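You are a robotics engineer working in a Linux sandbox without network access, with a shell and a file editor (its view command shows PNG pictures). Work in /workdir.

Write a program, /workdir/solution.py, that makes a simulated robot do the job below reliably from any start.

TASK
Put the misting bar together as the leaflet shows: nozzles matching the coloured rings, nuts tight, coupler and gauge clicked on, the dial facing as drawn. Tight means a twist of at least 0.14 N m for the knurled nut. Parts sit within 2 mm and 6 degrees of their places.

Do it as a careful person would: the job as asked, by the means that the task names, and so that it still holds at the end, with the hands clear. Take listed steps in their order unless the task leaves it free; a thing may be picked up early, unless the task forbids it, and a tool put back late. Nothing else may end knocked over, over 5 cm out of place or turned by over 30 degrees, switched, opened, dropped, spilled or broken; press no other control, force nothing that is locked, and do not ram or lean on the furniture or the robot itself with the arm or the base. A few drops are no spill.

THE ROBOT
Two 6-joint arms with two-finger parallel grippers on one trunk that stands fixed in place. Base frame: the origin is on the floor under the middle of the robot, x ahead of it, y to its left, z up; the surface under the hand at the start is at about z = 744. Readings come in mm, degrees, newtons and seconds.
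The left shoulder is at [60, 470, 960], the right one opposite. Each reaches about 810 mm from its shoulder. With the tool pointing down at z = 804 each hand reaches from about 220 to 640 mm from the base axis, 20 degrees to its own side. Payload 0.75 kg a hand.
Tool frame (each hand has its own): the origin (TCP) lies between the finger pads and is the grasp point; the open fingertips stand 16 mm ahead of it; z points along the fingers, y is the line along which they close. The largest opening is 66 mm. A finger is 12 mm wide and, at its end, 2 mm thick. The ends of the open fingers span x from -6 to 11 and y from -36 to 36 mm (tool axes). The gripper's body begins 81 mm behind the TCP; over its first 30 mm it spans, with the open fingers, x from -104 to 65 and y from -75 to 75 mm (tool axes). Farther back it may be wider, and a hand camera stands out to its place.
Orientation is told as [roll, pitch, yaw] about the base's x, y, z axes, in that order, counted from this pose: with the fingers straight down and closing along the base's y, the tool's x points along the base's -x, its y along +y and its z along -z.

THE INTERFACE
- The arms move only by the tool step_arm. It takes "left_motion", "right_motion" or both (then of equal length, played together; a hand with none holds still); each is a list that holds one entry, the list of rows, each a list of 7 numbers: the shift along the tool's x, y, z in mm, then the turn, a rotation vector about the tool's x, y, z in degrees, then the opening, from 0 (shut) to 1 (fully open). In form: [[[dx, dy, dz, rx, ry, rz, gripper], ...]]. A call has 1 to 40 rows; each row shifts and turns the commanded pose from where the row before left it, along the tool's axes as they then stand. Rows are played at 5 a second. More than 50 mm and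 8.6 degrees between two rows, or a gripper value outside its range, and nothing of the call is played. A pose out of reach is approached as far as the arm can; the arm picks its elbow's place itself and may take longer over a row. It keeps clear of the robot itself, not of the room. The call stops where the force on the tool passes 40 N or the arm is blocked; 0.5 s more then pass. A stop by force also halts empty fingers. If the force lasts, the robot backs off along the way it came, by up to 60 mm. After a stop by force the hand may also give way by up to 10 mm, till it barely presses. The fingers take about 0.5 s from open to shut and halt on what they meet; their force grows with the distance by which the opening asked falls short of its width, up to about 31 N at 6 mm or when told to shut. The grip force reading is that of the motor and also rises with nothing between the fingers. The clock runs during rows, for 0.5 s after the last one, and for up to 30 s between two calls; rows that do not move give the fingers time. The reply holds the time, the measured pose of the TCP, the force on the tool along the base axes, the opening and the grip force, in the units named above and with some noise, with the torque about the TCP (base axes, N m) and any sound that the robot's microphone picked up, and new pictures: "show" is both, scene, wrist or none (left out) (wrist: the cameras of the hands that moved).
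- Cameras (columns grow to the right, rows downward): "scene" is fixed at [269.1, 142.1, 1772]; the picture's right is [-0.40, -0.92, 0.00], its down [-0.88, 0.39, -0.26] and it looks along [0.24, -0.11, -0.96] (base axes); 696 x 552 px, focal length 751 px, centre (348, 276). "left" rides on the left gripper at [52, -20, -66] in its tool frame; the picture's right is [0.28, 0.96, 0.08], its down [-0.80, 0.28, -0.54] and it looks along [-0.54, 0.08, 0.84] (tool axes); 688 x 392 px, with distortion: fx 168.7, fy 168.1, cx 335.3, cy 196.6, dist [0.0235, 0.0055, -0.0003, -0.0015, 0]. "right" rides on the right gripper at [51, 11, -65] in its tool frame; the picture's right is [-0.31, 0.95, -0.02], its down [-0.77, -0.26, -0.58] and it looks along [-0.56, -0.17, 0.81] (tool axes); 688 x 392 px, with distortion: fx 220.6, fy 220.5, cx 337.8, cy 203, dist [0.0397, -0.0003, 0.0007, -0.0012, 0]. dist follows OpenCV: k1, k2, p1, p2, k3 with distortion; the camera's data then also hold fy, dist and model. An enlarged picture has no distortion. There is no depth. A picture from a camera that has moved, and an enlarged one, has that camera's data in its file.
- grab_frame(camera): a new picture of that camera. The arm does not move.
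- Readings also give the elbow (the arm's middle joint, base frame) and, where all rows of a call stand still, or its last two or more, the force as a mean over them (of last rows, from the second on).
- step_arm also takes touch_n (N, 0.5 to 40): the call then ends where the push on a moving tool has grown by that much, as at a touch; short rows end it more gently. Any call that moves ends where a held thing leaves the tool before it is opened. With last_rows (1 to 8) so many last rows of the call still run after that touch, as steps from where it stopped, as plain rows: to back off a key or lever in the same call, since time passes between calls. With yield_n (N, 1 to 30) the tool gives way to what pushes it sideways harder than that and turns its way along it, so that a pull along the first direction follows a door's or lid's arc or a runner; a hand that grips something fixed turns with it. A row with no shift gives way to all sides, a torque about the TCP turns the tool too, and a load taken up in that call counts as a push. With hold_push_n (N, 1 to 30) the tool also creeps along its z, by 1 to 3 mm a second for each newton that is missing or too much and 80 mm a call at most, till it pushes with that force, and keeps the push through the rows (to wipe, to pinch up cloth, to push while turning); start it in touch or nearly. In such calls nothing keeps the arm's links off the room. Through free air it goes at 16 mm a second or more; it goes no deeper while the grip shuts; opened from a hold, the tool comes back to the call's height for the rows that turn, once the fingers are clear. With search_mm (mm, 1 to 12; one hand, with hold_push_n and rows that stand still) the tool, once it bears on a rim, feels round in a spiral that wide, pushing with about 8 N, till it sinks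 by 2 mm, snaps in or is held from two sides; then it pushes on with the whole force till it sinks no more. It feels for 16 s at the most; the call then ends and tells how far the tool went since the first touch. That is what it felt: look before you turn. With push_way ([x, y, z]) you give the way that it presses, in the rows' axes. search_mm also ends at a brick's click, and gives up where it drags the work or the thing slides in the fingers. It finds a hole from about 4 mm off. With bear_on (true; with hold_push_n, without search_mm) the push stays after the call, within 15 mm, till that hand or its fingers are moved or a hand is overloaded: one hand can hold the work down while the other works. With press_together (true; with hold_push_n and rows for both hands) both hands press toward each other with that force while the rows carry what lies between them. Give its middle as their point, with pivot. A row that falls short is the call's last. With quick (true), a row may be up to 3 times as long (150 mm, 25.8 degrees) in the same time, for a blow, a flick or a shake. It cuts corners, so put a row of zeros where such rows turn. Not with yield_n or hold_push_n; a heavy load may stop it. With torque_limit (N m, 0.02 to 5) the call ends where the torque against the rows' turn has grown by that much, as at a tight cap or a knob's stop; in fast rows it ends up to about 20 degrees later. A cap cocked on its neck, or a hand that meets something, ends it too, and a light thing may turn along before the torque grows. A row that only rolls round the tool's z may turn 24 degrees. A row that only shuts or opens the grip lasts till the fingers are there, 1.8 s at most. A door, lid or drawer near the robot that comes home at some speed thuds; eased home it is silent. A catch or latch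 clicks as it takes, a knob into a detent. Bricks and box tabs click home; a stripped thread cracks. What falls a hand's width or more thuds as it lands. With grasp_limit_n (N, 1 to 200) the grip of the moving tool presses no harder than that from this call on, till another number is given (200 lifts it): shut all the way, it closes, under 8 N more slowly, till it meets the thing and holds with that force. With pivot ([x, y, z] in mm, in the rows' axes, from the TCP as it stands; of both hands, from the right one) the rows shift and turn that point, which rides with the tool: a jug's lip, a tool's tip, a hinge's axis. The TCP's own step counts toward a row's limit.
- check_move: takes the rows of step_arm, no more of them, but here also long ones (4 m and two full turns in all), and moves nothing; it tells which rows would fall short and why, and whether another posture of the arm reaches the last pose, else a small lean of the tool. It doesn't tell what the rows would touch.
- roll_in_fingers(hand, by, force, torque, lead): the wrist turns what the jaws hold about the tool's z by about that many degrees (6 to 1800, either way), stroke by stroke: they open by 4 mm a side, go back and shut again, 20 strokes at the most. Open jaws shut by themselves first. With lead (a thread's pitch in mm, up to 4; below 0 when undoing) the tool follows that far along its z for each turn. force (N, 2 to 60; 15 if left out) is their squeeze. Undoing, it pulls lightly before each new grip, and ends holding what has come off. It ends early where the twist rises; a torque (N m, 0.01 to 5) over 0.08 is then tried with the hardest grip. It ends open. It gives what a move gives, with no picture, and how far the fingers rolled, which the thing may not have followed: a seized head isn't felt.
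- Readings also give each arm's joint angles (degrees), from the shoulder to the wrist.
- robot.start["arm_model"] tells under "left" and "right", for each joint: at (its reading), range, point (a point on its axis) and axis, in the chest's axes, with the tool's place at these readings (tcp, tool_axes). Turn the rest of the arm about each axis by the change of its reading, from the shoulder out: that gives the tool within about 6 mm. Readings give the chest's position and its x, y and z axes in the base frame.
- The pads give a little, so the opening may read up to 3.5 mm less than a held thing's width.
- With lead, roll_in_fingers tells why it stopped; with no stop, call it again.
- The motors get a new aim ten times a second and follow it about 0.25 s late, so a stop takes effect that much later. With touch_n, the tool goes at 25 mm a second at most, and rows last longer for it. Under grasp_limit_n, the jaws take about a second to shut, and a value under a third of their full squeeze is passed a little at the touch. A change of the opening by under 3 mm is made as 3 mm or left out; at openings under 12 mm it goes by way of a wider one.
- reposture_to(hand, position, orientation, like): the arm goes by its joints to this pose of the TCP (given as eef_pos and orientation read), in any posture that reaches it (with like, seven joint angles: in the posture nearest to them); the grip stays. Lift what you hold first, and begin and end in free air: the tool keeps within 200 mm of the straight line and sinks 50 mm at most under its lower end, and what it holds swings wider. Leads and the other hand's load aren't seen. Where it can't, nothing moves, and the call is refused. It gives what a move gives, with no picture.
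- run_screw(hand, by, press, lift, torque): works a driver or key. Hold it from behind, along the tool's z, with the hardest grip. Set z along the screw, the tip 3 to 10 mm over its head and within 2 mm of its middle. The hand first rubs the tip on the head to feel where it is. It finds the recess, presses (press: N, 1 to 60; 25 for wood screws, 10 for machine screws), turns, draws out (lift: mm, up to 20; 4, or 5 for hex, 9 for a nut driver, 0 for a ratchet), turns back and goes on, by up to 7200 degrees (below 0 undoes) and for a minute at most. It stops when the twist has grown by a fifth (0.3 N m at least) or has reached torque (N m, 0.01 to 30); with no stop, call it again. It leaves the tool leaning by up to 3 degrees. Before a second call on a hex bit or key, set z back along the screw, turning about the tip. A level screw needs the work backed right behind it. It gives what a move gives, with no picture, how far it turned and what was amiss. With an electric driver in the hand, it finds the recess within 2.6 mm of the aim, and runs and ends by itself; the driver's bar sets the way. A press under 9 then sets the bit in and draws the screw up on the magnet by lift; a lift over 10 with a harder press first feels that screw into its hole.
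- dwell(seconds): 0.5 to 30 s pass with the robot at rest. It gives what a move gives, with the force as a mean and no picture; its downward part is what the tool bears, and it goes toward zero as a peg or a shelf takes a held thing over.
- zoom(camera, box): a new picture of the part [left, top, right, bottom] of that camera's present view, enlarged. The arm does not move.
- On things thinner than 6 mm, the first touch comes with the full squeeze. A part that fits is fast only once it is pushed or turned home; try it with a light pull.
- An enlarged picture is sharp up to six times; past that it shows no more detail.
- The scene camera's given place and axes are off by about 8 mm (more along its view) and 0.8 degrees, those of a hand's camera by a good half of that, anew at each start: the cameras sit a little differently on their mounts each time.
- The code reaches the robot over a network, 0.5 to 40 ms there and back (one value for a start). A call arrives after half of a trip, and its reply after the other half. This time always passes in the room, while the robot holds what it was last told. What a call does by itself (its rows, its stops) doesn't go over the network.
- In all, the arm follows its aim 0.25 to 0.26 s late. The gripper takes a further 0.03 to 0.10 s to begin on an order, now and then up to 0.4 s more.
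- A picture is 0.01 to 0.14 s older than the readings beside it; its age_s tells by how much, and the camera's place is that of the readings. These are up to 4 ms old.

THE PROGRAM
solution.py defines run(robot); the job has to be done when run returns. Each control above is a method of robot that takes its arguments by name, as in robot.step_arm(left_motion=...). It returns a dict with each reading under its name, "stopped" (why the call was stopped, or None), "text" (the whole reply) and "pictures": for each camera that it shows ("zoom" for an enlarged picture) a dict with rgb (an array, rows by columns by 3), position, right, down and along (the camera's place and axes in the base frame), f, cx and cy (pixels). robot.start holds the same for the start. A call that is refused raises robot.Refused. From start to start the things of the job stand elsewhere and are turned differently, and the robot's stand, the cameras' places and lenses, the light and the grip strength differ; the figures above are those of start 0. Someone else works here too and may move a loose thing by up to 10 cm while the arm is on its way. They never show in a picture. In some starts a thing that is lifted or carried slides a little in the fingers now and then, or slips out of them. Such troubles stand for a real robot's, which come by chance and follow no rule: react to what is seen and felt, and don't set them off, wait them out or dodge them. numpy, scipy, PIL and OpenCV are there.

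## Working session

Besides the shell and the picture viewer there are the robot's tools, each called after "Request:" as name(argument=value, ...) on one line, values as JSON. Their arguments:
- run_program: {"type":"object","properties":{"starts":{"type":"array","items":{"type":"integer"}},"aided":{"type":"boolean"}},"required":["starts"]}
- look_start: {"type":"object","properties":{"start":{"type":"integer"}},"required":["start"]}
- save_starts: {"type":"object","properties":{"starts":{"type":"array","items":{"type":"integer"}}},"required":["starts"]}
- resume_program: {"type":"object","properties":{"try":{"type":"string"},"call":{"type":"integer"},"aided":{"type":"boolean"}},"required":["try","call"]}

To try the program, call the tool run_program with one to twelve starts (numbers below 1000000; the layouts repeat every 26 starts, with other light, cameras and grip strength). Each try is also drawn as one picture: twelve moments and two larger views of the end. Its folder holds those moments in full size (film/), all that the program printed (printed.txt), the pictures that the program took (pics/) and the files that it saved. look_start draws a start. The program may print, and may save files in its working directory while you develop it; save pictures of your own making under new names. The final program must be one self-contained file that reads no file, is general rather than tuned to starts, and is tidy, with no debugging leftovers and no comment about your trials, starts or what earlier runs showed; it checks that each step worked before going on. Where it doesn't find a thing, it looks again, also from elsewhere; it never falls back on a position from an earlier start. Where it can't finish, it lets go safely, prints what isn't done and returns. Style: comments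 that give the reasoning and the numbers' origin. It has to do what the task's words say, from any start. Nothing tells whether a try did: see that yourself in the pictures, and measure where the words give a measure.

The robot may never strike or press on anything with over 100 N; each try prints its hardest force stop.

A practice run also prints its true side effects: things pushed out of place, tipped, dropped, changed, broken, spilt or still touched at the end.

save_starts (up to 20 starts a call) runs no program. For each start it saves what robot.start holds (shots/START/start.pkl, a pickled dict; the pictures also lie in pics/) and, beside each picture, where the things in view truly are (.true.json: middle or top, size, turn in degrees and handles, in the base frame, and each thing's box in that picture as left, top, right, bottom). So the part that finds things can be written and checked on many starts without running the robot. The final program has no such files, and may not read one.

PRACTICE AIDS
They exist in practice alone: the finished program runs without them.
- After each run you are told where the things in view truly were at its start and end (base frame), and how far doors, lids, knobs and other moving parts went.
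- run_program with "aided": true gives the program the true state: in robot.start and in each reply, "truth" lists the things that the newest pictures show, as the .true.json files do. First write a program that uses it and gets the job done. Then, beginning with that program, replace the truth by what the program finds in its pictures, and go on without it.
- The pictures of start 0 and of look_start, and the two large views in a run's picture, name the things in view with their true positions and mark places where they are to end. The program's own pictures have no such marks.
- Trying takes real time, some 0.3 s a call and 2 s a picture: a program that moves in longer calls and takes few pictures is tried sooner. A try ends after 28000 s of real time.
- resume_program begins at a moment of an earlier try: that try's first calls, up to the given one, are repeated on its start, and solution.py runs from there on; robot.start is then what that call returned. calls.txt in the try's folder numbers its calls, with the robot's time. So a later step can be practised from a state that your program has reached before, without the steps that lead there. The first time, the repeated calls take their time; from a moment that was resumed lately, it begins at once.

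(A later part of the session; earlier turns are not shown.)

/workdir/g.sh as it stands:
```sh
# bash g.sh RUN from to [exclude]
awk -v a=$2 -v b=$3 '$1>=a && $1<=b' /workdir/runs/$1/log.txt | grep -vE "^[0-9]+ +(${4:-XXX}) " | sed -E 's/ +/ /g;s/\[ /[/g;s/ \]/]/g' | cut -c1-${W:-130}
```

Request:
run_program(starts=[1049,1063,2000,2001,2002,2003,2004,2005,2006,2007,2008,2009])

```text
start 1049: the program ran to its end; ended at 1933 s after 918 calls; force stops 0; side effects: none; picture: runs/068_start1049/film.png
truly, at the start (base frame, mm): misting bar middle [543.0, 248.0, 770.0], turned -94.0 degrees; strainer middle [368.0, 403.0, 757.0], turned -1.0 degrees; red nozzle middle [405.0, 198.0, 748.0], turned 145.0 degrees; strainer middle [393.0, 245.0, 757.0], turned -38.0 degrees; yellow nozzle middle [322.0, 231.0, 748.0], turned 8.0 degrees; strainer middle [624.0, 320.0, 757.0], turned 140.0 degrees; green nozzle middle [645.0, 60.0, 748.0], turned 99.0 degrees; strainer middle [636.0, 251.0, 757.0], turned 95.0 degrees; green nozzle middle [447.0, 183.0, 748.0], turned -19.0 degrees; strainer middle [467.0, 326.0, 757.0], turned -84.0 degrees; yellow nozzle middle [350.0, 356.0, 748.0], turned 152.0 degrees; knurled nut middle [419.0, 3.0, 749.0], turned -93.0 degrees; knurled nut middle [404.0, -93.0, 749.0], turned -2.0 degrees; knurled nut middle [503.0, -97.0, 749.0], turned 4.0 degrees; knurled nut middle [368.0, 68.0, 749.0], turned -72.0 degrees; knurled nut middle [271.0, 3.0, 749.0], turned 149.0 degrees
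truly, at the end (base frame, mm): misting bar middle [525.0, 252.0, 770.0], turned -93.0 degrees; red nozzle middle [531.0, 371.0, 821.0], turned 65.0 degrees; yellow nozzle middle [528.0, 311.0, 821.0], turned -67.0 degrees; green nozzle middle [522.0, 192.0, 821.0], turned 46.0 degrees; green nozzle middle [525.0, 252.0, 821.0], turned -91.0 degrees; yellow nozzle middle [519.0, 132.0, 821.0], turned 61.0 degrees; knurled nut middle [525.0, 252.0, 807.0], turned -110.0 degrees; knurled nut middle [522.0, 192.0, 807.0], turned -36.0 degrees; knurled nut middle [519.0, 132.0, 807.0], turned 78.0 degrees; knurled nut middle [528.0, 312.0, 807.0], turned -156.0 degrees; knurled nut middle [531.0, 371.0, 807.0], turned 59.0 degrees; hose coupler middle [535.0, 439.0, 808.0], turned -169.0 degrees; pressure gauge middle [515.0, 64.0, 819.0], turned -94.0 degrees; strainer holder middle [424.0, 407.0, 748.0], turned -94.0 degrees; clementine middle [386.0, -680.0, 768.0], turned -103.0 degrees; clementine middle [381.0, -748.0, 768.0], turned 41.0 degrees
The misting bar is assembled.

start 1063: the program ran to its end; ended at 2080 s after 1027 calls; force stops 0; side effects: none; picture: runs/068_start1063/film.png
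truly, at the start (base frame, mm): misting bar middle [506.0, 93.0, 771.0], turned -89.0 degrees; strainer middle [662.0, 307.0, 758.0], turned 37.0 degrees; red nozzle middle [371.0, -171.0, 749.0], turned -24.0 degrees; strainer middle [337.0, 382.0, 758.0], turned -131.0 degrees; yellow nozzle middle [264.0, -95.0, 749.0], turned -53.0 degrees; strainer middle [423.0, 204.0, 758.0], turned -159.0 degrees; green nozzle middle [357.0, 109.0, 749.0], turned -26.0 degrees; strainer middle [587.0, 24.0, 758.0], turned 180.0 degrees; green nozzle middle [256.0, 328.0, 749.0], turned -50.0 degrees; strainer middle [411.0, 26.0, 758.0], turned -10.0 degrees; yellow nozzle middle [360.0, -102.0, 749.0], turned 72.0 degrees; knurled nut middle [385.0, -224.0, 750.0], turned 178.0 degrees; knurled nut middle [661.0, -233.0, 750.0], turned -171.0 degrees; knurled nut middle [306.0, -13.0, 750.0], turned 115.0 degrees; knurled nut middle [496.0, -211.0, 750.0], turned -22.0 degrees; hose coupler middle [634.0, 82.0, 752.0], turned 112.0 degrees
truly, at the end (base frame, mm): misting bar middle [502.0, 93.0, 771.0], turned -89.0 degrees; red nozzle middle [500.0, 213.0, 822.0], turned -52.0 degrees; yellow nozzle middle [500.0, 152.0, 822.0], turned -19.0 degrees; green nozzle middle [501.0, 93.0, 822.0], turned -66.0 degrees; green nozzle middle [502.0, 33.0, 822.0], turned 46.0 degrees; yellow nozzle middle [503.0, -27.0, 822.0], turned 89.0 degrees; knurled nut middle [501.0, 213.0, 808.0], turned 24.0 degrees; knurled nut middle [503.0, -27.0, 808.0], turned 162.0 degrees; knurled nut middle [502.0, 93.0, 808.0], turned -157.0 degrees; knurled nut middle [501.0, 153.0, 808.0], turned 26.0 degrees; knurled nut middle [502.0, 33.0, 808.0], turned -41.0 degrees; hose coupler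 middle [500.0, 281.0, 809.0], turned 102.0 degrees; pressure gauge middle [504.0, -95.0, 820.0], turned -90.0 degrees; strainer holder middle [379.0, 275.0, 749.0], turned -106.0 degrees
The misting bar is assembled.

start 2000: the program ran to its end; ended at 2052 s after 987 calls; force stops 0; side effects: none; picture: runs/068_start2000/film.png
truly, at the start (base frame, mm): misting bar middle [576.0, 168.0, 772.0], turned 91.0 degrees; strainer middle [414.0, 93.0, 758.0], turned -133.0 degrees; red nozzle middle [419.0, -120.0, 749.0], turned 93.0 degrees; strainer middle [520.0, 390.0, 758.0], turned -129.0 degrees; yellow nozzle middle [463.0, -67.0, 749.0], turned -133.0 degrees; strainer middle [432.0, 450.0, 758.0], turned -180.0 degrees; green nozzle middle [335.0, 132.0, 749.0], turned -42.0 degrees; strainer middle [416.0, 419.0, 758.0], turned -137.0 degrees; green nozzle middle [389.0, 144.0, 749.0], turned 26.0 degrees; strainer middle [326.0, 192.0, 758.0], turned -146.0 degrees; yellow nozzle middle [406.0, -241.0, 749.0], turned 147.0 degrees; knurled nut middle [477.0, 11.0, 751.0], turned -145.0 degrees; knurled nut middle [410.0, 10.0, 751.0], turned -119.0 degrees; knurled nut middle [464.0, -308.0, 751.0], turned 70.0 degrees; knurled nut middle [311.0, 410.0, 751.0], turned 137.0 degrees; knurled nut middle [486.0, -211.0, 751.0], turned 34.0 degrees
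truly, at the end (base frame, mm): misting bar middle [539.0, 185.0, 772.0], turned 91.0 degrees; red nozzle middle [541.0, 65.0, 822.0], turned 97.0 degrees; yellow nozzle middle [540.0, 125.0, 822.0], turned -150.0 degrees; green nozzle middle [537.0, 245.0, 822.0], turned -98.0 degrees; green nozzle middle [538.0, 185.0, 822.0], turned 7.0 degrees; yellow nozzle middle [536.0, 304.0, 822.0], turned -110.0 degrees; knurled nut middle [539.0, 185.0, 809.0], turned -155.0 degrees; knurled nut middle [538.0, 245.0, 809.0], turned -110.0 degrees; knurled nut middle [540.0, 125.0, 809.0], turned 53.0 degrees; knurled nut middle [536.0, 305.0, 809.0], turned -105.0 degrees; knurled nut middle [542.0, 65.0, 809.0], turned 91.0 degrees; hose coupler middle [543.0, -3.0, 809.0], turned 168.0 degrees; pressure gauge middle [535.0, 373.0, 820.0], turned 91.0 degrees; strainer holder middle [457.0, 244.0, 750.0], turned -86.0 degrees
The misting bar is assembled.

start 2001: the program ran to its end; ended at 1946 s after 913 calls; force stops 0; side effects: none; picture: runs/068_start2001/film.png
truly, at the start (base frame, mm): misting bar middle [477.0, 91.0, 767.0], turned -95.0 degrees; strainer middle [429.0, 351.0, 753.0], turned -19.0 degrees; red nozzle middle [568.0, 77.0, 744.0], turned 134.0 degrees; strainer middle [398.0, 249.0, 753.0], turned -108.0 degrees; yellow nozzle middle [247.0, -139.0, 744.0], turned 97.0 degrees; strainer middle [341.0, -34.0, 753.0], turned -96.0 degrees; green nozzle middle [255.0, 284.0, 744.0], turned -59.0 degrees; strainer middle [551.0, 352.0, 753.0], turned -42.0 degrees; green nozzle middle [309.0, -354.0, 744.0], turned -43.0 degrees; strainer middle [362.0, -119.0, 753.0], turned 153.0 degrees; yellow nozzle middle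 [270.0, -198.0, 744.0], turned 140.0 degrees; knurled nut middle [357.0, 75.0, 746.0], turned 173.0 degrees; knurled nut middle [258.0, 362.0, 746.0], turned 139.0 degrees; knurled nut middle [307.0, -63.0, 746.0], turned 138.0 degrees; knurled nut middle [399.0, -191.0, 746.0], turned -73.0 degrees; knurled nut middle [378.0, -18.0, 746.0], turned 173.0 degrees
truly, at the end (base frame, mm): misting bar middle [467.0, 91.0, 767.0], turned -95.0 degrees; red nozzle middle [477.0, 211.0, 817.0], turned 80.0 degrees; yellow nozzle middle [472.0, 151.0, 817.0], turned 112.0 degrees; green nozzle middle [467.0, 91.0, 817.0], turned 36.0 degrees; green nozzle middle [462.0, 32.0, 817.0], turned -118.0 degrees; yellow nozzle middle [457.0, -28.0, 817.0], turned 47.0 degrees; knurled nut middle [473.0, 151.0, 804.0], turned 87.0 degrees; knurled nut middle [462.0, 31.0, 804.0], turned -146.0 degrees; knurled nut middle [478.0, 211.0, 804.0], turned 109.0 degrees; knurled nut middle [457.0, -28.0, 804.0], turned -29.0 degrees; knurled nut middle [467.0, 91.0, 804.0], turned 134.0 degrees; hose coupler middle [483.0, 279.0, 804.0], turned 110.0 degrees; pressure gauge middle [451.0, -96.0, 815.0], turned -95.0 degrees; strainer holder middle [344.0, 236.0, 745.0], turned -92.0 degrees
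The misting bar is assembled.

start 2002: the program ran to its end; ended at 2136 s after 1030 calls; force stops 0; side effects: none; picture: runs/068_start2002/film.png
truly, at the start (base frame, mm): misting bar middle [484.0, -5.0, 773.0], turned -95.0 degrees; strainer middle [353.0, 374.0, 760.0], turned -83.0 degrees; red nozzle middle [325.0, 15.0, 751.0], turned 150.0 degrees; strainer middle [533.0, 295.0, 760.0], turned 46.0 degrees; yellow nozzle middle [533.0, -284.0, 751.0], turned -91.0 degrees; strainer middle [560.0, 11.0, 760.0], turned 168.0 degrees; green nozzle middle [280.0, 203.0, 751.0], turned 146.0 degrees; strainer middle [268.0, 79.0, 760.0], turned -40.0 degrees; green nozzle middle [552.0, -132.0, 751.0], turned -84.0 degrees; strainer middle [367.0, -26.0, 760.0], turned 142.0 degrees; yellow nozzle middle [267.0, 7.0, 751.0], turned -11.0 degrees; knurled nut middle [259.0, -120.0, 752.0], turned 142.0 degrees; knurled nut middle [352.0, -149.0, 752.0], turned 23.0 degrees; knurled nut middle [393.0, -357.0, 752.0], turned -175.0 degrees; knurled nut middle [315.0, -297.0, 752.0], turned -49.0 degrees; knurled nut middle [431.0, 240.0, 752.0], turned 136.0 degrees
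truly, at the end (base frame, mm): misting bar middle [481.0, -7.0, 773.0], turned -99.0 degrees; red nozzle middle [498.0, 112.0, 824.0], turned 111.0 degrees; yellow nozzle middle [463.0, -125.0, 824.0], turned 174.0 degrees; green nozzle middle [481.0, -7.0, 824.0], turned -113.0 degrees; green nozzle middle [472.0, -66.0, 824.0], turned -152.0 degrees; yellow nozzle middle [489.0, 52.0, 824.0], turned -65.0 degrees; knurled nut middle [490.0, 53.0, 810.0], turned 175.0 degrees; knurled nut middle [481.0, -7.0, 810.0], turned 85.0 degrees; knurled nut middle [463.0, -125.0, 810.0], turned 86.0 degrees; knurled nut middle [472.0, -66.0, 810.0], turned -139.0 degrees; knurled nut middle [499.0, 112.0, 810.0], turned 79.0 degrees; hose coupler middle [509.0, 179.0, 810.0], turned 53.0 degrees; pressure gauge middle [453.0, -192.0, 822.0], turned -98.0 degrees; strainer holder middle [354.0, 162.0, 751.0], turned -94.0 degrees
The misting bar is assembled.

start 2003: the program ran to its end; ended at 2089 s after 1055 calls; force stops 0; side effects: none; picture: runs/068_start2003/film.png
truly, at the start (base frame, mm): misting bar middle [521.0, 30.0, 772.0], turned -91.0 degrees; strainer middle [319.0, 237.0, 759.0], turned 176.0 degrees; red nozzle middle [607.0, 95.0, 750.0], turned 19.0 degrees; strainer middle [409.0, -73.0, 759.0], turned 21.0 degrees; yellow nozzle middle [297.0, 113.0, 750.0], turned -135.0 degrees; strainer middle [621.0, 193.0, 759.0], turned -19.0 degrees; green nozzle middle [412.0, -332.0, 750.0], turned 21.0 degrees; strainer middle [589.0, -112.0, 759.0], turned 92.0 degrees; green nozzle middle [397.0, 3.0, 750.0], turned 47.0 degrees; strainer middle [516.0, 334.0, 759.0], turned 86.0 degrees; yellow nozzle middle [374.0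, -148.0, 750.0], turned 151.0 degrees; knurled nut middle [574.0, 346.0, 751.0], turned 176.0 degrees; knurled nut middle [608.0, -149.0, 751.0], turned 157.0 degrees; knurled nut middle [330.0, -141.0, 751.0], turned 108.0 degrees; knurled nut middle [629.0, -193.0, 751.0], turned 33.0 degrees; knurled nut middle [337.0, 17.0, 751.0], turned -113.0 degrees
truly, at the end (base frame, mm): misting bar middle [520.0, 28.0, 772.0], turned -95.0 degrees; red nozzle middle [530.0, 147.0, 823.0], turned -10.0 degrees; yellow nozzle middle [524.0, 87.0, 823.0], turned 143.0 degrees; green nozzle middle [514.0, -32.0, 823.0], turned 32.0 degrees; green nozzle middle [519.0, 27.0, 823.0], turned -19.0 degrees; yellow nozzle middle [509.0, -92.0, 823.0], turned 180.0 degrees; knurled nut middle [525.0, 87.0, 809.0], turned 128.0 degrees; knurled nut middle [514.0, -32.0, 809.0], turned -115.0 degrees; knurled nut middle [509.0, -92.0, 809.0], turned 151.0 degrees; knurled nut middle [520.0, 28.0, 809.0], turned 52.0 degrees; knurled nut middle [530.0, 147.0, 809.0], turned 169.0 degrees; hose coupler middle [536.0, 215.0, 810.0], turned -175.0 degrees; pressure gauge middle [503.0, -160.0, 821.0], turned -96.0 degrees; strainer holder middle [384.0, 181.0, 750.0], turned -91.0 degrees
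The misting bar is assembled.

start 2004: the program ran to its end; ended at 2021 s after 1010 calls; force stops 0; side effects: none; picture: runs/068_start2004/film.png
truly, at the start (base frame, mm): misting bar middle [557.0, -164.0, 778.0], turned -86.0 degrees; strainer middle [625.0, 21.0, 764.0], turned 61.0 degrees; red nozzle middle [470.0, -532.0, 755.0], turned -116.0 degrees; strainer middle [462.0, -129.0, 764.0], turned -94.0 degrees; yellow nozzle middle [321.0, -60.0, 755.0], turned -106.0 degrees; strainer middle [462.0, -216.0, 764.0], turned -177.0 degrees; green nozzle middle [722.0, -348.0, 755.0], turned -23.0 degrees; strainer middle [341.0, -157.0, 764.0], turned 35.0 degrees; green nozzle middle [477.0, -171.0, 755.0], turned -157.0 degrees; strainer middle [349.0, -106.0, 764.0], turned 9.0 degrees; yellow nozzle middle [488.0, -460.0, 755.0], turned -37.0 degrees; knurled nut middle [398.0, -402.0, 757.0], turned 143.0 degrees; knurled nut middle [388.0, -217.0, 757.0], turned 21.0 degrees; knurled nut middle [651.0, -206.0, 757.0], turned -122.0 degrees; knurled nut middle [485.0, -348.0, 757.0], turned 11.0 degrees; knurled nut middle [322.0, -349.0, 757.0], turned 38.0 degrees
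truly, at the end (base frame, mm): misting bar middle [552.0, -169.0, 778.0], turned -88.0 degrees; red nozzle middle [548.0, -49.0, 828.0], turned -118.0 degrees; yellow nozzle middle [557.0, -288.0, 828.0], turned 168.0 degrees; green nozzle middle [552.0, -169.0, 828.0], turned -74.0 degrees; green nozzle middle [554.0, -229.0, 828.0], turned 168.0 degrees; yellow nozzle middle [550.0, -109.0, 828.0], turned -53.0 degrees; knurled nut middle [552.0, -169.0, 815.0], turned 29.0 degrees; knurled nut middle [548.0, -49.0, 815.0], turned 6.0 degrees; knurled nut middle [550.0, -109.0, 815.0], turned -50.0 degrees; knurled nut middle [557.0, -289.0, 815.0], turned -69.0 degrees; knurled nut middle [554.0, -229.0, 815.0], turned -71.0 degrees; hose coupler middle [546.0, 19.0, 815.0], turned 112.0 degrees; pressure gauge middle [559.0, -357.0, 826.0], turned -88.0 degrees
The misting bar is assembled.

start 2005: the program ran to its end; ended at 2094 s after 1012 calls; force stops 0; side effects: none; picture: runs/068_start2005/film.png
truly, at the start (base frame, mm): misting bar middle [488.0, 32.0, 780.0], turned -101.0 degrees; strainer middle [504.0, 403.0, 766.0], turned -138.0 degrees; red nozzle middle [610.0, -326.0, 757.0], turned 64.0 degrees; strainer middle [389.0, -161.0, 766.0], turned 14.0 degrees; yellow nozzle middle [298.0, 55.0, 757.0], turned 169.0 degrees; strainer middle [592.0, 144.0, 766.0], turned -129.0 degrees; green nozzle middle [268.0, 20.0, 757.0], turned 4.0 degrees; strainer middle [569.0, -69.0, 766.0], turned -141.0 degrees; green nozzle middle [294.0, 213.0, 757.0], turned 82.0 degrees; strainer middle [297.0, -93.0, 766.0], turned 96.0 degrees; yellow nozzle middle [400.0, -299.0, 757.0], turned 118.0 degrees; knurled nut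 middle [412.0, 53.0, 758.0], turned 57.0 degrees; knurled nut middle [488.0, -377.0, 758.0], turned -164.0 degrees; knurled nut middle [317.0, -355.0, 758.0], turned -149.0 degrees; knurled nut middle [515.0, -274.0, 758.0], turned -161.0 degrees; knurled nut middle [306.0, -21.0, 758.0], turned 72.0 degrees
truly, at the end (base frame, mm): misting bar middle [486.0, 30.0, 780.0], turned -114.0 degrees; yellow nozzle middle [437.0, -79.0, 830.0], turned 72.0 degrees; knurled nut middle [510.0, 85.0, 816.0], turned -11.0 degrees; knurled nut middle [437.0, -80.0, 816.0], turned -138.0 degrees; knurled nut middle [462.0, -25.0, 816.0], turned 115.0 degrees; knurled nut middle [534.0, 140.0, 816.0], turned -13.0 degrees; hose coupler middle [562.0, 202.0, 817.0], turned 115.0 degrees; pressure gauge middle [410.0, -142.0, 828.0], turned -114.0 degrees; strainer holder middle [349.0, 195.0, 758.0], turned -101.0 degrees
The misting bar is assembled.

start 2006: the program ran to its end; ended at 2363 s after 1177 calls; force stops 0; side effects: none; picture: runs/068_start2006/film.png
truly, at the start (base frame, mm): misting bar middle [530.0, -32.0, 777.0], turned -91.0 degrees; strainer middle [444.0, -81.0, 764.0], turned 97.0 degrees; red nozzle middle [503.0, -343.0, 755.0], turned 63.0 degrees; strainer middle [437.0, 241.0, 764.0], turned -63.0 degrees; yellow nozzle middle [376.0, -95.0, 755.0], turned 174.0 degrees; strainer middle [586.0, 197.0, 764.0], turned 161.0 degrees; green nozzle middle [418.0, -196.0, 755.0], turned 143.0 degrees; strainer middle [360.0, 221.0, 764.0], turned 90.0 degrees; green nozzle middle [460.0, 160.0, 755.0], turned 24.0 degrees; strainer middle [289.0, -100.0, 764.0], turned 35.0 degrees; yellow nozzle middle [352.0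, 60.0, 755.0], turned -117.0 degrees; knurled nut middle [621.0, -125.0, 756.0], turned -129.0 degrees; knurled nut middle [377.0, -142.0, 756.0], turned 35.0 degrees; knurled nut middle [387.0, -375.0, 756.0], turned -139.0 degrees; knurled nut middle [325.0, -440.0, 756.0], turned 94.0 degrees; knurled nut middle [403.0, -287.0, 756.0], turned 166.0 degrees
truly, at the end (base frame, mm): misting bar middle [486.0, -46.0, 777.0], turned -97.0 degrees; red nozzle middle [501.0, 73.0, 828.0], turned 34.0 degrees; yellow nozzle middle [471.0, -164.0, 828.0], turned 112.0 degrees; green nozzle middle [478.0, -105.0, 828.0], turned 158.0 degrees; green nozzle middle [486.0, -46.0, 828.0], turned 65.0 degrees; yellow nozzle middle [494.0, 14.0, 828.0], turned -164.0 degrees; knurled nut middle [493.0, 13.0, 814.0], turned -131.0 degrees; knurled nut middle [501.0, 73.0, 814.0], turned 8.0 degrees; knurled nut middle [470.0, -165.0, 814.0], turned -84.0 degrees; knurled nut middle [486.0, -46.0, 814.0], turned -94.0 degrees; knurled nut middle [478.0, -106.0, 814.0], turned 152.0 degrees; hose coupler middle [510.0, 140.0, 814.0], turned 91.0 degrees; pressure gauge middle [462.0, -233.0, 826.0], turned -98.0 degrees
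The misting bar is assembled.

start 2007: the program ran to its end; ended at 1902 s after 879 calls; force stops 0; side effects: none; picture: runs/068_start2007/film.png
truly, at the start (base frame, mm): misting bar middle [461.0, -73.0, 774.0], turned -76.0 degrees; strainer middle [262.0, -420.0, 761.0], turned 51.0 degrees; red nozzle middle [385.0, 166.0, 752.0], turned -58.0 degrees; strainer middle [340.0, 318.0, 761.0], turned -128.0 degrees; yellow nozzle middle [563.0, -168.0, 752.0], turned -11.0 degrees; strainer middle [344.0, 266.0, 761.0], turned 20.0 degrees; green nozzle middle [621.0, -358.0, 752.0], turned -124.0 degrees; strainer middle [302.0, -260.0, 761.0], turned 51.0 degrees; green nozzle middle [259.0, 130.0, 752.0], turned 161.0 degrees; strainer middle [549.0, -134.0, 761.0], turned -81.0 degrees; yellow nozzle middle [352.0, -245.0, 752.0], turned -155.0 degrees; knurled nut middle [537.0, -442.0, 753.0], turned -165.0 degrees; knurled nut middle [562.0, -307.0, 753.0], turned 147.0 degrees; knurled nut middle [377.0, -160.0, 753.0], turned 128.0 degrees; knurled nut middle [422.0, -370.0, 753.0], turned 63.0 degrees; knurled nut middle [283.0, -113.0, 753.0], turned -71.0 degrees
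truly, at the end (base frame, mm): misting bar middle [446.0, -75.0, 774.0], turned -77.0 degrees; red nozzle middle [418.0, 42.0, 825.0], turned -136.0 degrees; yellow nozzle middle [432.0, -17.0, 825.0], turned 42.0 degrees; green nozzle middle [460.0, -133.0, 825.0], turned 100.0 degrees; green nozzle middle [445.0, -75.0, 825.0], turned 26.0 degrees; yellow nozzle middle [474.0, -191.0, 825.0], turned 143.0 degrees; knurled nut middle [460.0, -133.0, 811.0], turned -102.0 degrees; knurled nut middle [446.0, -75.0, 811.0], turned -91.0 degrees; knurled nut middle [474.0, -191.0, 811.0], turned 63.0 degrees; knurled nut middle [432.0, -16.0, 811.0], turned 72.0 degrees; knurled nut middle [418.0, 42.0, 811.0], turned -57.0 degrees; hose coupler middle [403.0, 108.0, 811.0], turned -146.0 degrees; pressure gauge middle [490.0, -257.0, 823.0], turned -77.0 degrees
The misting bar is assembled.

start 2008: the program ran to its end; ended at 2112 s after 1066 calls; force stops 0; side effects: none; picture: runs/068_start2008/film.png
truly, at the start (base frame, mm): misting bar middle [496.0, -49.0, 779.0], turned -108.0 degrees; strainer middle [433.0, 275.0, 766.0], turned 45.0 degrees; red nozzle middle [373.0, -141.0, 757.0], turned 180.0 degrees; strainer middle [344.0, -105.0, 766.0], turned -122.0 degrees; yellow nozzle middle [291.0, -238.0, 757.0], turned -105.0 degrees; strainer middle [271.0, 50.0, 766.0], turned -5.0 degrees; green nozzle middle [475.0, 256.0, 757.0], turned -45.0 degrees; strainer middle [647.0, 173.0, 766.0], turned -167.0 degrees; green nozzle middle [417.0, -38.0, 757.0], turned 163.0 degrees; strainer middle [564.0, 216.0, 766.0], turned 79.0 degrees; yellow nozzle middle [324.0, 150.0, 757.0], turned 68.0 degrees; knurled nut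 middle [444.0, -427.0, 758.0], turned 16.0 degrees; knurled nut middle [433.0, -295.0, 758.0], turned -77.0 degrees; knurled nut middle [347.0, -192.0, 758.0], turned -114.0 degrees; knurled nut middle [327.0, 49.0, 758.0], turned -175.0 degrees; knurled nut middle [678.0, -395.0, 758.0], turned -91.0 degrees
truly, at the end (base frame, mm): misting bar middle [490.0, -54.0, 779.0], turned -111.0 degrees; red nozzle middle [533.0, 57.0, 830.0], turned 148.0 degrees; yellow nozzle middle [447.0, -166.0, 830.0], turned 154.0 degrees; green nozzle middle [489.0, -54.0, 830.0], turned -103.0 degrees; green nozzle middle [468.0, -110.0, 830.0], turned 132.0 degrees; yellow nozzle middle [512.0, 2.0, 830.0], turned 9.0 degrees; knurled nut middle [447.0, -166.0, 816.0], turned -79.0 degrees; knurled nut middle [469.0, -110.0, 816.0], turned 90.0 degrees; knurled nut middle [490.0, -54.0, 816.0], turned -67.0 degrees; knurled nut middle [533.0, 58.0, 816.0], turned 138.0 degrees; knurled nut middle [512.0, 2.0, 816.0], turned -40.0 degrees; hose coupler middle [558.0, 121.0, 817.0], turned 128.0 degrees; pressure gauge middle [422.0, -230.0, 828.0], turned -111.0 degrees
The misting bar is assembled.

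start 2009: the program ran to its end; ended at 2090 s after 1024 calls; force stops 0; side effects: none; picture: runs/068_start2009/film.png
truly, at the start (base frame, mm): misting bar middle [490.0, 49.0, 767.0], turned -90.0 degrees; strainer middle [363.0, 49.0, 753.0], turned 156.0 degrees; red nozzle middle [694.0, -142.0, 744.0], turned 145.0 degrees; strainer middle [285.0, 26.0, 753.0], turned 95.0 degrees; yellow nozzle middle [322.0, -155.0, 744.0], turned -96.0 degrees; strainer middle [364.0, -17.0, 753.0], turned -72.0 degrees; green nozzle middle [333.0, -255.0, 744.0], turned -44.0 degrees; strainer middle [262.0, 200.0, 753.0], turned 10.0 degrees; green nozzle middle [400.0, -255.0, 744.0], turned -151.0 degrees; strainer middle [400.0, 362.0, 753.0], turned -102.0 degrees; yellow nozzle middle [412.0, -33.0, 744.0], turned 15.0 degrees; knurled nut middle [595.0, 145.0, 745.0], turned -18.0 degrees; knurled nut middle [494.0, -201.0, 745.0], turned 164.0 degrees; knurled nut middle [297.0, -47.0, 745.0], turned 103.0 degrees; knurled nut middle [299.0, 366.0, 745.0], turned -47.0 degrees; knurled nut middle [365.0, -71.0, 745.0], turned 66.0 degrees
truly, at the end (base frame, mm): misting bar middle [482.0, 47.0, 767.0], turned -91.0 degrees; red nozzle middle [484.0, 167.0, 817.0], turned 161.0 degrees; yellow nozzle middle [480.0, -72.0, 817.0], turned -60.0 degrees; green nozzle middle [481.0, -12.0, 817.0], turned -98.0 degrees; green nozzle middle [481.0, 47.0, 817.0], turned -167.0 degrees; yellow nozzle middle [482.0, 107.0, 817.0], turned -10.0 degrees; knurled nut middle [482.0, 47.0, 803.0], turned -45.0 degrees; knurled nut middle [481.0, -13.0, 803.0], turned 169.0 degrees; knurled nut middle [484.0, 167.0, 803.0], turned 75.0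 degrees; knurled nut middle [483.0, 107.0, 803.0], turned 48.0 degrees; knurled nut middle [480.0, -73.0, 803.0], turned 128.0 degrees; hose coupler middle [485.0, 235.0, 804.0], turned 76.0 degrees; pressure gauge middle [479.0, -141.0, 815.0], turned -92.0 degrees; strainer holder middle [331.0, 220.0, 745.0], turned -73.0 degrees
The misting bar is assembled.
```

```bash
cd /workdir; python3 tools/summ.py 068 700
```

```text
== 068_start1049 strokes 20 5:0.27 6:0.39 3:0.32 3:0.31 5:0.31
48 inserted strainer -120 2.06 ; 121 inserted strainer 60 2.26 ; 732 snap@22 ; 795 slid gauge 0.44 1.00 [-10.1 -1.1 7.3 1. -15.3 -0.9] ; 795 far from plan [4.5 0.7 3.9 2.8 14.7 0.1] ; 804 landed 1 [11. -10.1 8.9 -0.3 -0.9 0.3] ; 809 landed 2 [5.7 -5.2 4.4 0.1 0.3 -0.] ; 810 inserted gauge 188 13.33 ; 816 slid gauge 0.18 0.99 [-0.2 -3. -1.6 3.6 -0.1 0.2] ; 820 landed 1 [13.8 -12.8 2.7 -0.3 -0.2 -0.1] ; 823 landed 2 [12.8 -11.4 -0.4 0.4 0.3 -0.] ; 830 seated False [0. 0. 0. 0. 0. 0.] ; 890 dial -1.00 145.19 147.53 ; 910 snap@22
== 068_start1063 strokes 38 3:0.28 4:0.49 3:0.27 2:0.46 2:0.40
109 inserted strainer 120 2.97 ; 925 snap@26 ; 931 LEG gauge [603.3 -60.3] right cost 19.7 to [265. -66.6 754.7] lean [30.9 31.3] ; 999 dial -1.00 174.48 171.48 ; 1019 snap@22
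== 068_start2000 strokes 33 2:0.34 4:0.28 6:0.47 3:0.29 3:0.27
11 gone yellow nozzle [469.3 -66.7 742.7] ; 457 ROOM a nut can't be turned 14.32 [-34.6 20.] ; 905 snap@26 ; 960 dial 1.00 35.88 154.89 ; 979 snap@18
== 068_start2001 strokes 28 4:0.36 3:0.27 6:0.40 3:0.49 2:0.34
818 snap@22 ; 833 landed 1 [3. 1.3 0.5 0.4 -0.4 0.1] ; 841 BLOCKED stopped in row 5 (right hand): the held thing left the tool ['advance', 'bring', 'set_down', 'travel'] ; 886 dial -1.00 146.88 153.67 ; 905 snap@18
== 068_start2002 strokes 32 4:0.28 4:0.27 3:0.29 4:0.27 4:0.28
75 inserted strainer 60 2.44 ; 130 inserted strainer -60 2.26 ; 278 gone nut [396.5 -355.5 742.7] ; 713 slid bar 0.37 0.98 [-6.3 -6.7 0. 0. 0. -4.4] ; 862 BLOCKED stopped in row 7 (left hand): the held thing left the tool ['advance', 'bring', 'take', 'lift'] ; 943 snap@22 ; 1003 dial -1.00 152.59 171.23 ; 1022 snap@18
== 068_start2003 strokes 42 3:0.27 2:0.33 3:0.30 2:0.31 4:0.51
81 gone strainer [584.7 -108.2 739.7] ; 103 gone nut [603.1 -145. 739.8] ; 179 gone gauge [566.2 -210.7 755.2] ; 305 gone gauge [566.5 -209.5 755.2] ; 324 gone nut [325.9 -137.5 740.4] ; 977 snap@22 ; 1029 dial -1.00 174.12 184.45 ; 1047 snap@18
== 068_start2004 strokes 37 2:0.34 2:0.32 3:0.32 4:0.31 2:0.27
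13 slid bar 0.71 0.91 [-0.6 0.2 0. 0. 0. -1.1] ; 134 unseated strainer 120 ; 141 reseated strainer 120 ; 930 snap@22 ; 949 slid gauge 0.79 0.95 [-0.7 0.3 0.2 -1.1 0. 0.7] ; 983 dial -1.00 173.09 180.68 ; 1002 snap@18
== 068_start2005 strokes 34 3:0.30 3:0.34 3:0.30 3:0.29 5:0.28
209 gone green nozzle [269.4 19.1 747.3] ; 950 snap@22 ; 985 dial -1.00 208.30 215.66 ; 1004 snap@18
== 068_start2006 strokes 46 2:0.40 2:0.32 5:0.35 2:0.31 5:0.31
28 gone bar [527.2 -35. 739.5] ; 257 unseated strainer 120 ; 279 reseated strainer 120 ; 289 unseated strainer 120 ; 291 reseated strainer 120 ; 1037 snap@22 ; 1043 ROOM a gauge is out of reach 14.58 [-20. 0.] ; 1053 took bar 27.70 27 ; 1058 ROOM a gauge is out of reach 12.90 [-20. 0.] ; 1070 ROOM a gauge is out of reach 11.78 [-20. 0.] ; 1082 LEG gauge [638.3 74.3] left cost 24.0 to [378.2 -76.8 759.1] lean [40.8 40.3] ; 1089 took gauge 21.20 25.60 ; 1150 dial -1.00 180.46 179.67 ; 1169 snap@18
== 068_start2007 strokes 25 2:0.30 2:0.31 5:0.51 6:0.42 2:0.27
28 gone coupler [580. -428.6 756.] ; 28 gone nut [285.9 -116.9 744.5] ; 795 snap@22 ; 850 dial -1.00 165.41 192.85 ; 870 snap@18
== 068_start2008 strokes 42 2:0.60 2:0.28 2:0.31 2:0.30 3:0.34
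24 gone nut [690.4 -383.3 748.6] ; 949 inserted coupler -188 10.75 ; 1002 snap@18 ; 1037 dial -1.00 229.73 220.13 ; 1057 snap@18
== 068_start2009 strokes 35 3:0.29 5:0.28 4:0.27 2:0.28 3:0.28
9 gone strainer [264.8 203. 740.1] ; 73 inserted strainer -60 3.20 ; 126 inserted strainer 60 2.70 ; 913 snap@26 ; 940 landed 1 [2.7 -2.3 2.2 -0.8 -0.4 0.1] ; 944 landed 2 [2.2 -2.5 2.9 -0.7 -0.4 0.1] ; 997 dial -1.00 186.91 183.63 ; 1016 snap@18
```

View /workdir/runs/068_start2005/film.png

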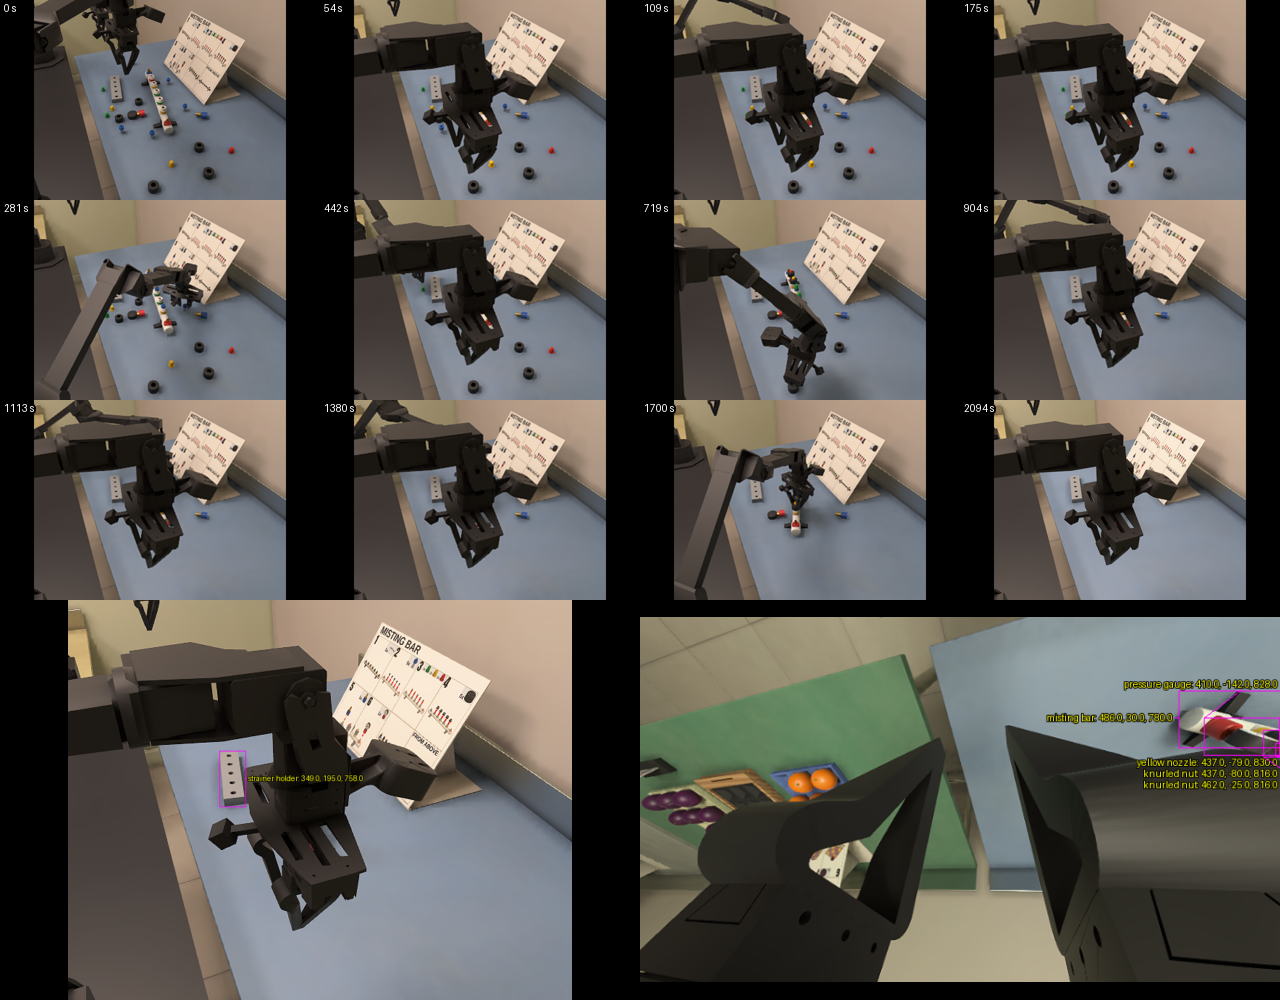

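```bash
cd /workdir && W=170 bash g.sh 068_start1049 780 860 'see|draw' | cut -c1-170; ls runs/068_start2005/d09[6-9]*.jpg | tr '\n' ' '
```

```text
780 sink [1.1 -1. 1.3 -0.4 -0.2 -0.] [2.1 -3. 2.1] [-2.6 5.3 6.]
781 sink [1.3 -1.5 1.4 -0.6 -0.3 0.1] [1.2 -1.8 -0.4] [0.3 3. 7.7]
784 LEG gauge [281.6 2.9] left cost 0.5 to 188 lean [20. 20.]
786 land left [2.1 -3.5 -36.4 -0.2 -0.4 2.8] [0.1 -0.2 3.7] 61.11
787 land left [1.6 -4.2 -9. -0.9 -0.2 0.6] [2.7 -4.2 7.3] 60.51
788 land left [0.6 -3.1 -4. -0.8 -0.2 0.5] [2.5 -5.3 6.5] 60.11
789 land left [0.5 -2.3 0.3 -0.8 -0.1 0.2] [0.8 -6.8 6.8] 59.68
789 landed 0 [0.5 -2.3 0.3 -0.8 -0.1 0.2]
791 took gauge 37.30 38.80
795 slid gauge 0.44 1.00 [-10.1 -1.1 7.3 1. -15.3 -0.9]
795 far from plan [4.5 0.7 3.9 2.8 14.7 0.1]
795 LEG gauge [524.7 65.2] left cost 3.1 to 188 lean [90. 10.]
799 land left [6.8 -6.9 -13.7 0.7 0.7 -0.5] [2.5 -1.6 7.4] 25.00
800 land left [8.3 -7.8 -2.4 -0.2 -0.1 -0.4] [1.4 -3.3 9.5] 24.64
801 land left [8.2 -7.2 -2.2 -0.1 -0. -0.3] [1.2 -2.8 8.2] 24.76
802 land left [7.7 -6.8 -1.2 0. 0.1 -0.3] [0.8 -2.2 7.] 25.25
802 landed 0 [7.7 -6.8 -1.2 0. 0.1 -0.3]
803 land left [10.9 -8.9 -11.4 -0.4 -0.6 0.3] [2.6 -2.5 9.3] 23.31
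804 land left [11. -10.1 8.9 -0.3 -0.9 0.3] [4.1 -2.2 22.2] 29.45
804 land left [11. -10.1 8.9 -0.3 -0.9 0.3] [4.1 -2.2 22.2] 29.45
804 land left [11. -10.1 8.9 -0.3 -0.9 0.3] [4.1 -2.2 22.2] 29.45
804 landed 1 [11. -10.1 8.9 -0.3 -0.9 0.3]
805 land left [4.4 -6.8 -12.4 0.5 0.9 -0.2] [0.8 -1.8 8.7] 22.64
806 land left [5.5 -5.7 -2.4 0.2 0.4 -0.1] [-0.1 -2.3 9.] 22.64
807 land left [5.9 -5.2 -2.1 0.2 0.4 -0.1] [0.1 -2.3 7.8] 22.76
808 land left [5.3 -4.9 -1.5 0.3 0.5 -0.1] [-0.4 -1.9 6.3] 22.69
809 landed 2 [5.7 -5.2 4.4 0.1 0.3 -0.]
810 sink [-6.6 5.8 13.3 0. -0.2 0.] [0.9 -2.8 10.4] [7.1 -7.4 9.9]
810 inserted gauge 188 13.33
813 LEG gauge [497.4 84.9] left cost 6.1 to 188 lean [90. 10.]
816 slid gauge 0.18 0.99 [-0.2 -3. -1.6 3.6 -0.1 0.2]
817 land left [9.8 -9.1 -13.9 1.7 1.4 -0.] [1.6 -1.8 4.6] 23.92
818 land left [14. -13.7 0.9 -0.4 -0.2 -0.2] [1.9 -2.6 9.3] 24.02
818 land left [14. -13.7 0.9 -0.4 -0.2 -0.2] [1.9 -2.6 9.3] 24.02
818 land left [14. -13.7 0.9 -0.4 -0.2 -0.2] [1.9 -2.6 9.3] 24.02
818 landed 0 [14. -13.7 0.9 -0.4 -0.2 -0.2]
819 land left [14.2 -13.6 -8.6 -0.2 -0. 0.3] [1.5 -2.4 9.2] 22.64
820 land left [13.8 -12.8 2.7 -0.3 -0.2 -0.1] [1. -1.7 14.8] 23.71
820 land left [13.8 -12.8 2.7 -0.3 -0.2 -0.1] [1. -1.7 14.8] 23.71
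820 land left [13.8 -12.8 2.7 -0.3 -0.2 -0.1] [1. -1.7 14.8] 23.71
820 landed 1 [13.8 -12.8 2.7 -0.3 -0.2 -0.1]
821 land left [14.2 -13.3 -8.3 0.1 0.1 0.2] [2.8 -3.2 10.1] 24.31
822 land left [13.2 -12. -5. 0.3 0.2 -0.2] [2. -1.8 7.9] 23.61
823 land left [12.8 -11.4 -0.4 0.4 0.3 -0.] [2.6 -0.1 9.3] 24.85
823 land left [12.8 -11.4 -0.4 0.4 0.3 -0.] [2.6 -0.1 9.3] 24.85
823 landed 2 [12.8 -11.4 -0.4 0.4 0.3 -0.]
824 sink [-13.5 13. 10.9 0.1 0.2 -0.1] [3.6 -1.5 16.3] [2.7 -2.8 -0.2]
825 sink [-12.9 12.7 7. -0.1 0.1 -0.1] [2.9 -1.2 15.7] [6. -5.8 -0.2]
826 sink [-13.9 13.8 -1.4 0.2 0.4 -0.1] [3.7 -2.6 19.6] [10. -10.6 4.2]
826 inserted gauge 188 -1.38
830 seated False [0. 0. 0. 0. 0. 0.]
833 LEG gauge [426.5 38.6] left cost 8.9 to [325. 65. 739.4] lean [44.7 52.8]
835 land left [0.1 -1.6 -38. -0.2 -1.1 -0.] [0.1 -1.6 2.4] 105.84
836 land left [1.6 -0.7 -13. -0.2 -0.3 0.2] [1.4 -2.5 2.8] 105.84
837 land left [3.6 -2.1 -0.7 -0.7 -0.6 0.4] [6.3 -2.8 6.7] 105.67
837 land left [3.6 -2.1 -0.7 -0.7 -0.6 0.4] [6.3 -2.8 6.7] 105.67
837 landed 0 [3.6 -2.1 -0.7 -0.7 -0.6 0.4]
838 land left [-0.8 0.2 -18.5 -0.1 -0.1 0.] [5.6 -2.5 6.5] 105.56
839 land left [-0.3 -0.5 -6.2 0. 0.3 0.] [5.1 -3.2 6.8] 105.62
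840 land left [-0.7 -0.4 -2.2 0.3 0.2 -0.1] [3.5 -4.9 6.8] 105.48
841 land left [-0.1 -0.2 -0.2 0.4 0.3 -0.2] [3.3 -5.1 6.6] 105.59
841 landed 1 [-0.1 -0.2 -0.2 0.4 0.3 -0.2]
843 took gauge 37.40 38.80
848 land left [-0.7 -2. -30.5 -0.2 -0.4 0.4] [0. -1.9 4.3] 71.82
849 land left [0.3 -0.7 -10.2 -0.2 -0. -0.1] [0.2 -2.7 5.] 72.21
850 land left [1.2 -1.2 -3.6 -0.4 -0.1 -0.1] [1.3 -3.8 5.] 72.21
851 land left [2.6 -1.8 2.2 -0.7 -0.7 -0.] [3.8 -5.5 7.2] 72.03
851 landed 0 [2.6 -1.8 2.2 -0.7 -0.7 -0.]
852 land left [-1.1 1.9 -20.2 0.2 0.3 -0.1] [2.7 -3.7 4.7] 71.73
853 land left [-0.9 -0. -7.7 0.5 0.2 0.3] [3.1 -1.9 4.2] 71.74
854 land left [-1.1 0.3 -3.2 0.6 0.3 0.1] [1.1 -2.8 3.7] 71.71
855 land left [-0.5 0.7 -0.7 0.5 0.3 0.1] [0.6 -2.1 3.] 71.68
855 landed 1 [-0.5 0.7 -0.7 0.5 0.3 0.1]
856 sink [-0. -0.4 1.8 -0.5 -0.3 -0.2] [0.7 -1.9 3.5] [1.6 -1.4 1.3]
857 sink [-0.5 0. 0.3 -0.5 -0.3 -0.2] [1.2 -2.1 2.2] [-1.1 0.3 3.4]
860 LEG gauge [325.3 64.1] left cost 0.9 to 188 lean [30. 30.]
runs/068_start2005/d0967.jpg runs/068_start2005/d0968.jpg runs/068_start2005/d0981.jpg runs/068_start2005/d0982.jpg runs/068_start2005/d0984.jpg runs/068_start2005/d0988.jpg runs/068_start2005/d0996.jpg 
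```

```bash
cd /workdir && W=150 bash g.sh 068_start2001 820 860 'draw| land |sink' | cut -c1-150; echo; W=150 bash g.sh 068_start2002 850 880 'draw| land |sink' | cut -c1-150; echo; W=150 bash g.sh 068_start2006 1040 1100 'draw| land |sink|see' | cut -c1-150
```

```text
824 SAVED p32
824 LEG gauge [468.6 -162.8] right cost 11.6 to [256.8 -46.8 750.4] lean [4.4 5.]
827 see right bar1.00/192 lea1.00/143 gau0.94/228
827 land right [0.7 -0.4 -36.2 0.2 -0.7 -0.2] [1.1 -0.5 3.7] 62.83
828 land right [0.5 1.2 -13. 0.2 0.1 -0.1] [1.6 0.6 3.3] 64.51
829 land right [1.7 1.3 -4. 0.3 -0.1 0.1] [2.5 3.2 3.9] 64.61
830 land right [2.3 1.7 3.4 0.6 -0.5 -0.] [4.6 4.8 7.3] 64.21
830 landed 0 [2.3 1.7 3.4 0.6 -0.5 -0.]
831 land right [-3.6 -3.2 -21.6 -0.3 0.5 0.2] [1. 1.7 3.4] 62.78
832 land right [1.3 -0.1 -5.9 0. 0.1 0.2] [3.4 -0.1 5.1] 64.55
833 land right [3. 1.3 0.5 0.4 -0.4 0.1] [6.3 1.2 7.7] 64.62
833 land right [3. 1.3 0.5 0.4 -0.4 0.1] [6.3 1.2 7.7] 64.62
833 landed 1 [3. 1.3 0.5 0.4 -0.4 0.1]
834 land right [-4.1 -1. -21.1 -0.3 0.5 -0.5] [2.2 0.3 3.9] 63.20
835 land right [-0.2 0. -7.9 -0.2 -0.1 0.2] [0.7 2.1 3.4] 64.08
836 land right [0.2 0.1 -3.3 -0.2 -0.1 0.3] [0.9 2.1 2.8] 64.22
837 land right [1.3 0.8 2. -0. -0.3 0.2] [2.3 2.9 4.8] 64.30
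837 landed 2 [1.3 0.8 2. -0. -0.3 0.2]
839 took gauge 37.00 38.80
841 TEXT step_arm stopped in row 5 (right hand): the held thing left the tool; the commanded pose is now the measured one
841 BLOCKED stopped in row 5 (right hand): the held thing left the tool; the commanded pose is now the measured one ['advance', 'bring', 'set_down', '
856 see left bar0.94/1140 lea0.99/383 rac0.99/265 +gau0.95/215 gau0.95/214
856 LEG gauge [508. -159.7] right cost 0.2 to 188 lean [10. 10.]
859 see right bar0.89/67 gau0.95/128
859 land right [0.8 1.3 -37.6 0.5 -0.5 -0.4] [1.1 1.6 2.9] 55.37
860 land right [0.5 0.2 -13.5 -0. -0.2 -0.2] [1.3 2.1 2.4] 56.95

850 land left [1.2 -2.1 2.2 -0.4 -0.1 0.] [6.9 -3.4 6.8] 60.79
850 landed 0 [1.2 -2.1 2.2 -0.4 -0.1 0.]
854 see left bar0.90/352 rac0.91/227 cou0.97/142
854 LEG coupler [315.6 -16.2] left cost 2.4 to -188 lean [40.1 50.]
856 see left bar1.00/77 rac0.93/102 cou0.96/153
856 land left [3.9 -1.4 -35.8 -0.6 -0.9 0.4] [4.3 -1.8 4.2] 71.81
857 land left [2. -1.6 -8.6 -0.3 -0.5 -0.3] [6.3 -3.3 8.2] 71.90
858 land left [1.5 -0.6 -3.3 -0.1 -0.7 -0.4] [7.9 -3.8 7.9] 71.40
859 land left [-0.2 0.8 0.4 -0.1 -0.7 -0.4] [7.7 -3. 8.3] 70.45
859 landed 0 [-0.2 0.8 0.4 -0.1 -0.7 -0.4]
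861 took coupler 24.70 25.60
862 TEXT step_arm stopped in row 7 (left hand): the held thing left the tool; the commanded pose is now the measured one
862 BLOCKED stopped in row 7 (left hand): the held thing left the tool; the commanded pose is now the measured one ['advance', 'bring', 'take', 'lift'
869 see scene +cou0.98/153 cou0.98/153
869 LEG coupler [364.9 -74.4] left cost 2.7 to -188 lean [36.9 55.]
872 see left gau1.00/58 cou0.95/156
872 land left [1.3 -2.3 -35.4 -0.4 -0.2 0.8] [1.5 -1.9 4.8] 65.42
873 land left [0.8 -1.5 -11.4 -0.1 -0.3 0.1] [1.3 -4.1 5.7] 65.43
874 land left [1.2 -1.8 -2. -0.4 -0.5 -0.] [2.5 -5.8 7.6] 65.17
875 land left [0.4 -0.9 1. -0.4 -0.5 -0.] [2.4 -6. 8.6] 64.59
875 landed 0 [0.4 -0.9 1. -0.4 -0.5 -0.]
877 took coupler 25.00 25.60

1043 SAVED p32
1043 ROOM a gauge is out of reach 14.58 [-20. 0.]
1048 land right [-0.2 2. -34.9 0.3 -0.6 -0.3] [0.8 2. 5.] 52.96
1049 land right [0.4 0.2 -13.1 0. -0.1 -0.3] [1. 2.3 4.] 54.38
1050 land right [0.7 0.2 -2.7 0.2 -0.1 -0.2] [1.7 2.5 5.9] 54.49
1051 land right [1.5 0.9 2. 0.4 -0.4 -0.3] [3.3 3.4 8.] 54.48
1051 landed 0 [1.5 0.9 2. 0.4 -0.4 -0.3]
1053 took bar 27.70 27
1058 ROOM a gauge is out of reach 12.90 [-20. 0.]
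1060 land right [1.3 1.6 -34.6 0.8 -0.6 -0.2] [1.3 1.7 5.4] 46.32
1061 land right [-0.2 -0.2 -13. -0.3 -0. 0.1] [1. 1.4 4.5] 48.23
1062 land right [0.1 -0. -4.5 -0.2 -0.1 0.2] [1.1 1.3 4.6] 48.41
1063 land right [-0.2 -0. -1.4 -0.2 0.1 0.4] [0.9 1.3 3.2] 48.80
1063 landed 0 [-0.2 -0. -1.4 -0.2 0.1 0.4]
1065 took bar 26.50 27
1070 ROOM a gauge is out of reach 11.78 [-20. 0.]
1072 land right [0.8 2.7 -35.3 0.6 -0.3 0.2] [0.6 2.5 4.5] 53.99
1073 land right [-0.4 -0.2 -12.6 -0.2 -0. 0.] [0.3 2.2 4.3] 54.65
1074 land right [-0.3 -0.3 -5.1 -0.2 0.1 0.1] [0. 2. 3.6] 55.09
1075 land right [0. 0.4 -0.7 -0.2 0.1 0.1] [0. 2.3 2.9] 55.52
1075 landed 0 [0. 0.4 -0.7 -0.2 0.1 0.1]
1077 took bar 26.50 27
1082 LEG gauge [638.3 74.3] left cost 24.0 to [378.2 -76.8 759.1] lean [40.8 40.3]
1085 land left [1.1 -3.6 -31.5 -0.4 -0.6 -0.2] [1.4 -3.5 7.8] 50.87
1086 land left [0.8 -1.4 -9.7 -0.5 -0.2 -0.2] [2.4 -4.5 9.1] 50.04
1087 land left [0.5 -1.3 -1.1 -0.7 -0.5 -0.2] [2.8 -5.8 11.4] 49.16
1087 land left [0.5 -1.3 -1.1 -0.7 -0.5 -0.2] [2.8 -5.8 11.4] 49.16
1087 landed 0 [0.5 -1.3 -1.1 -0.7 -0.5 -0.2]
1089 took gauge 21.20 25.60
1093 land left [-4. 0.8 -27. 2.7 0.3 1.] [-2.3 -2.3 4.] 74.33
1094 land left [3. -2.5 -4.2 -0.3 -0.7 0.2] [0. -4.8 9.] 72.95
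1095 land left [2.3 -1.3 -1.8 -0.4 -0.7 0.4] [4.6 -3.6 8.8] 72.40
1096 land left [0.3 -1.2 -0. -0.4 -0.7 0.4] [4.6 -3.8 8.9] 72.03
1096 landed 0 [0.3 -1.2 -0. -0.4 -0.7 0.4]
1100 LEG gauge [379.1 -75.6] right cost 8.5 to [310. -40. 744.3] lean [45.4 52.8]
```

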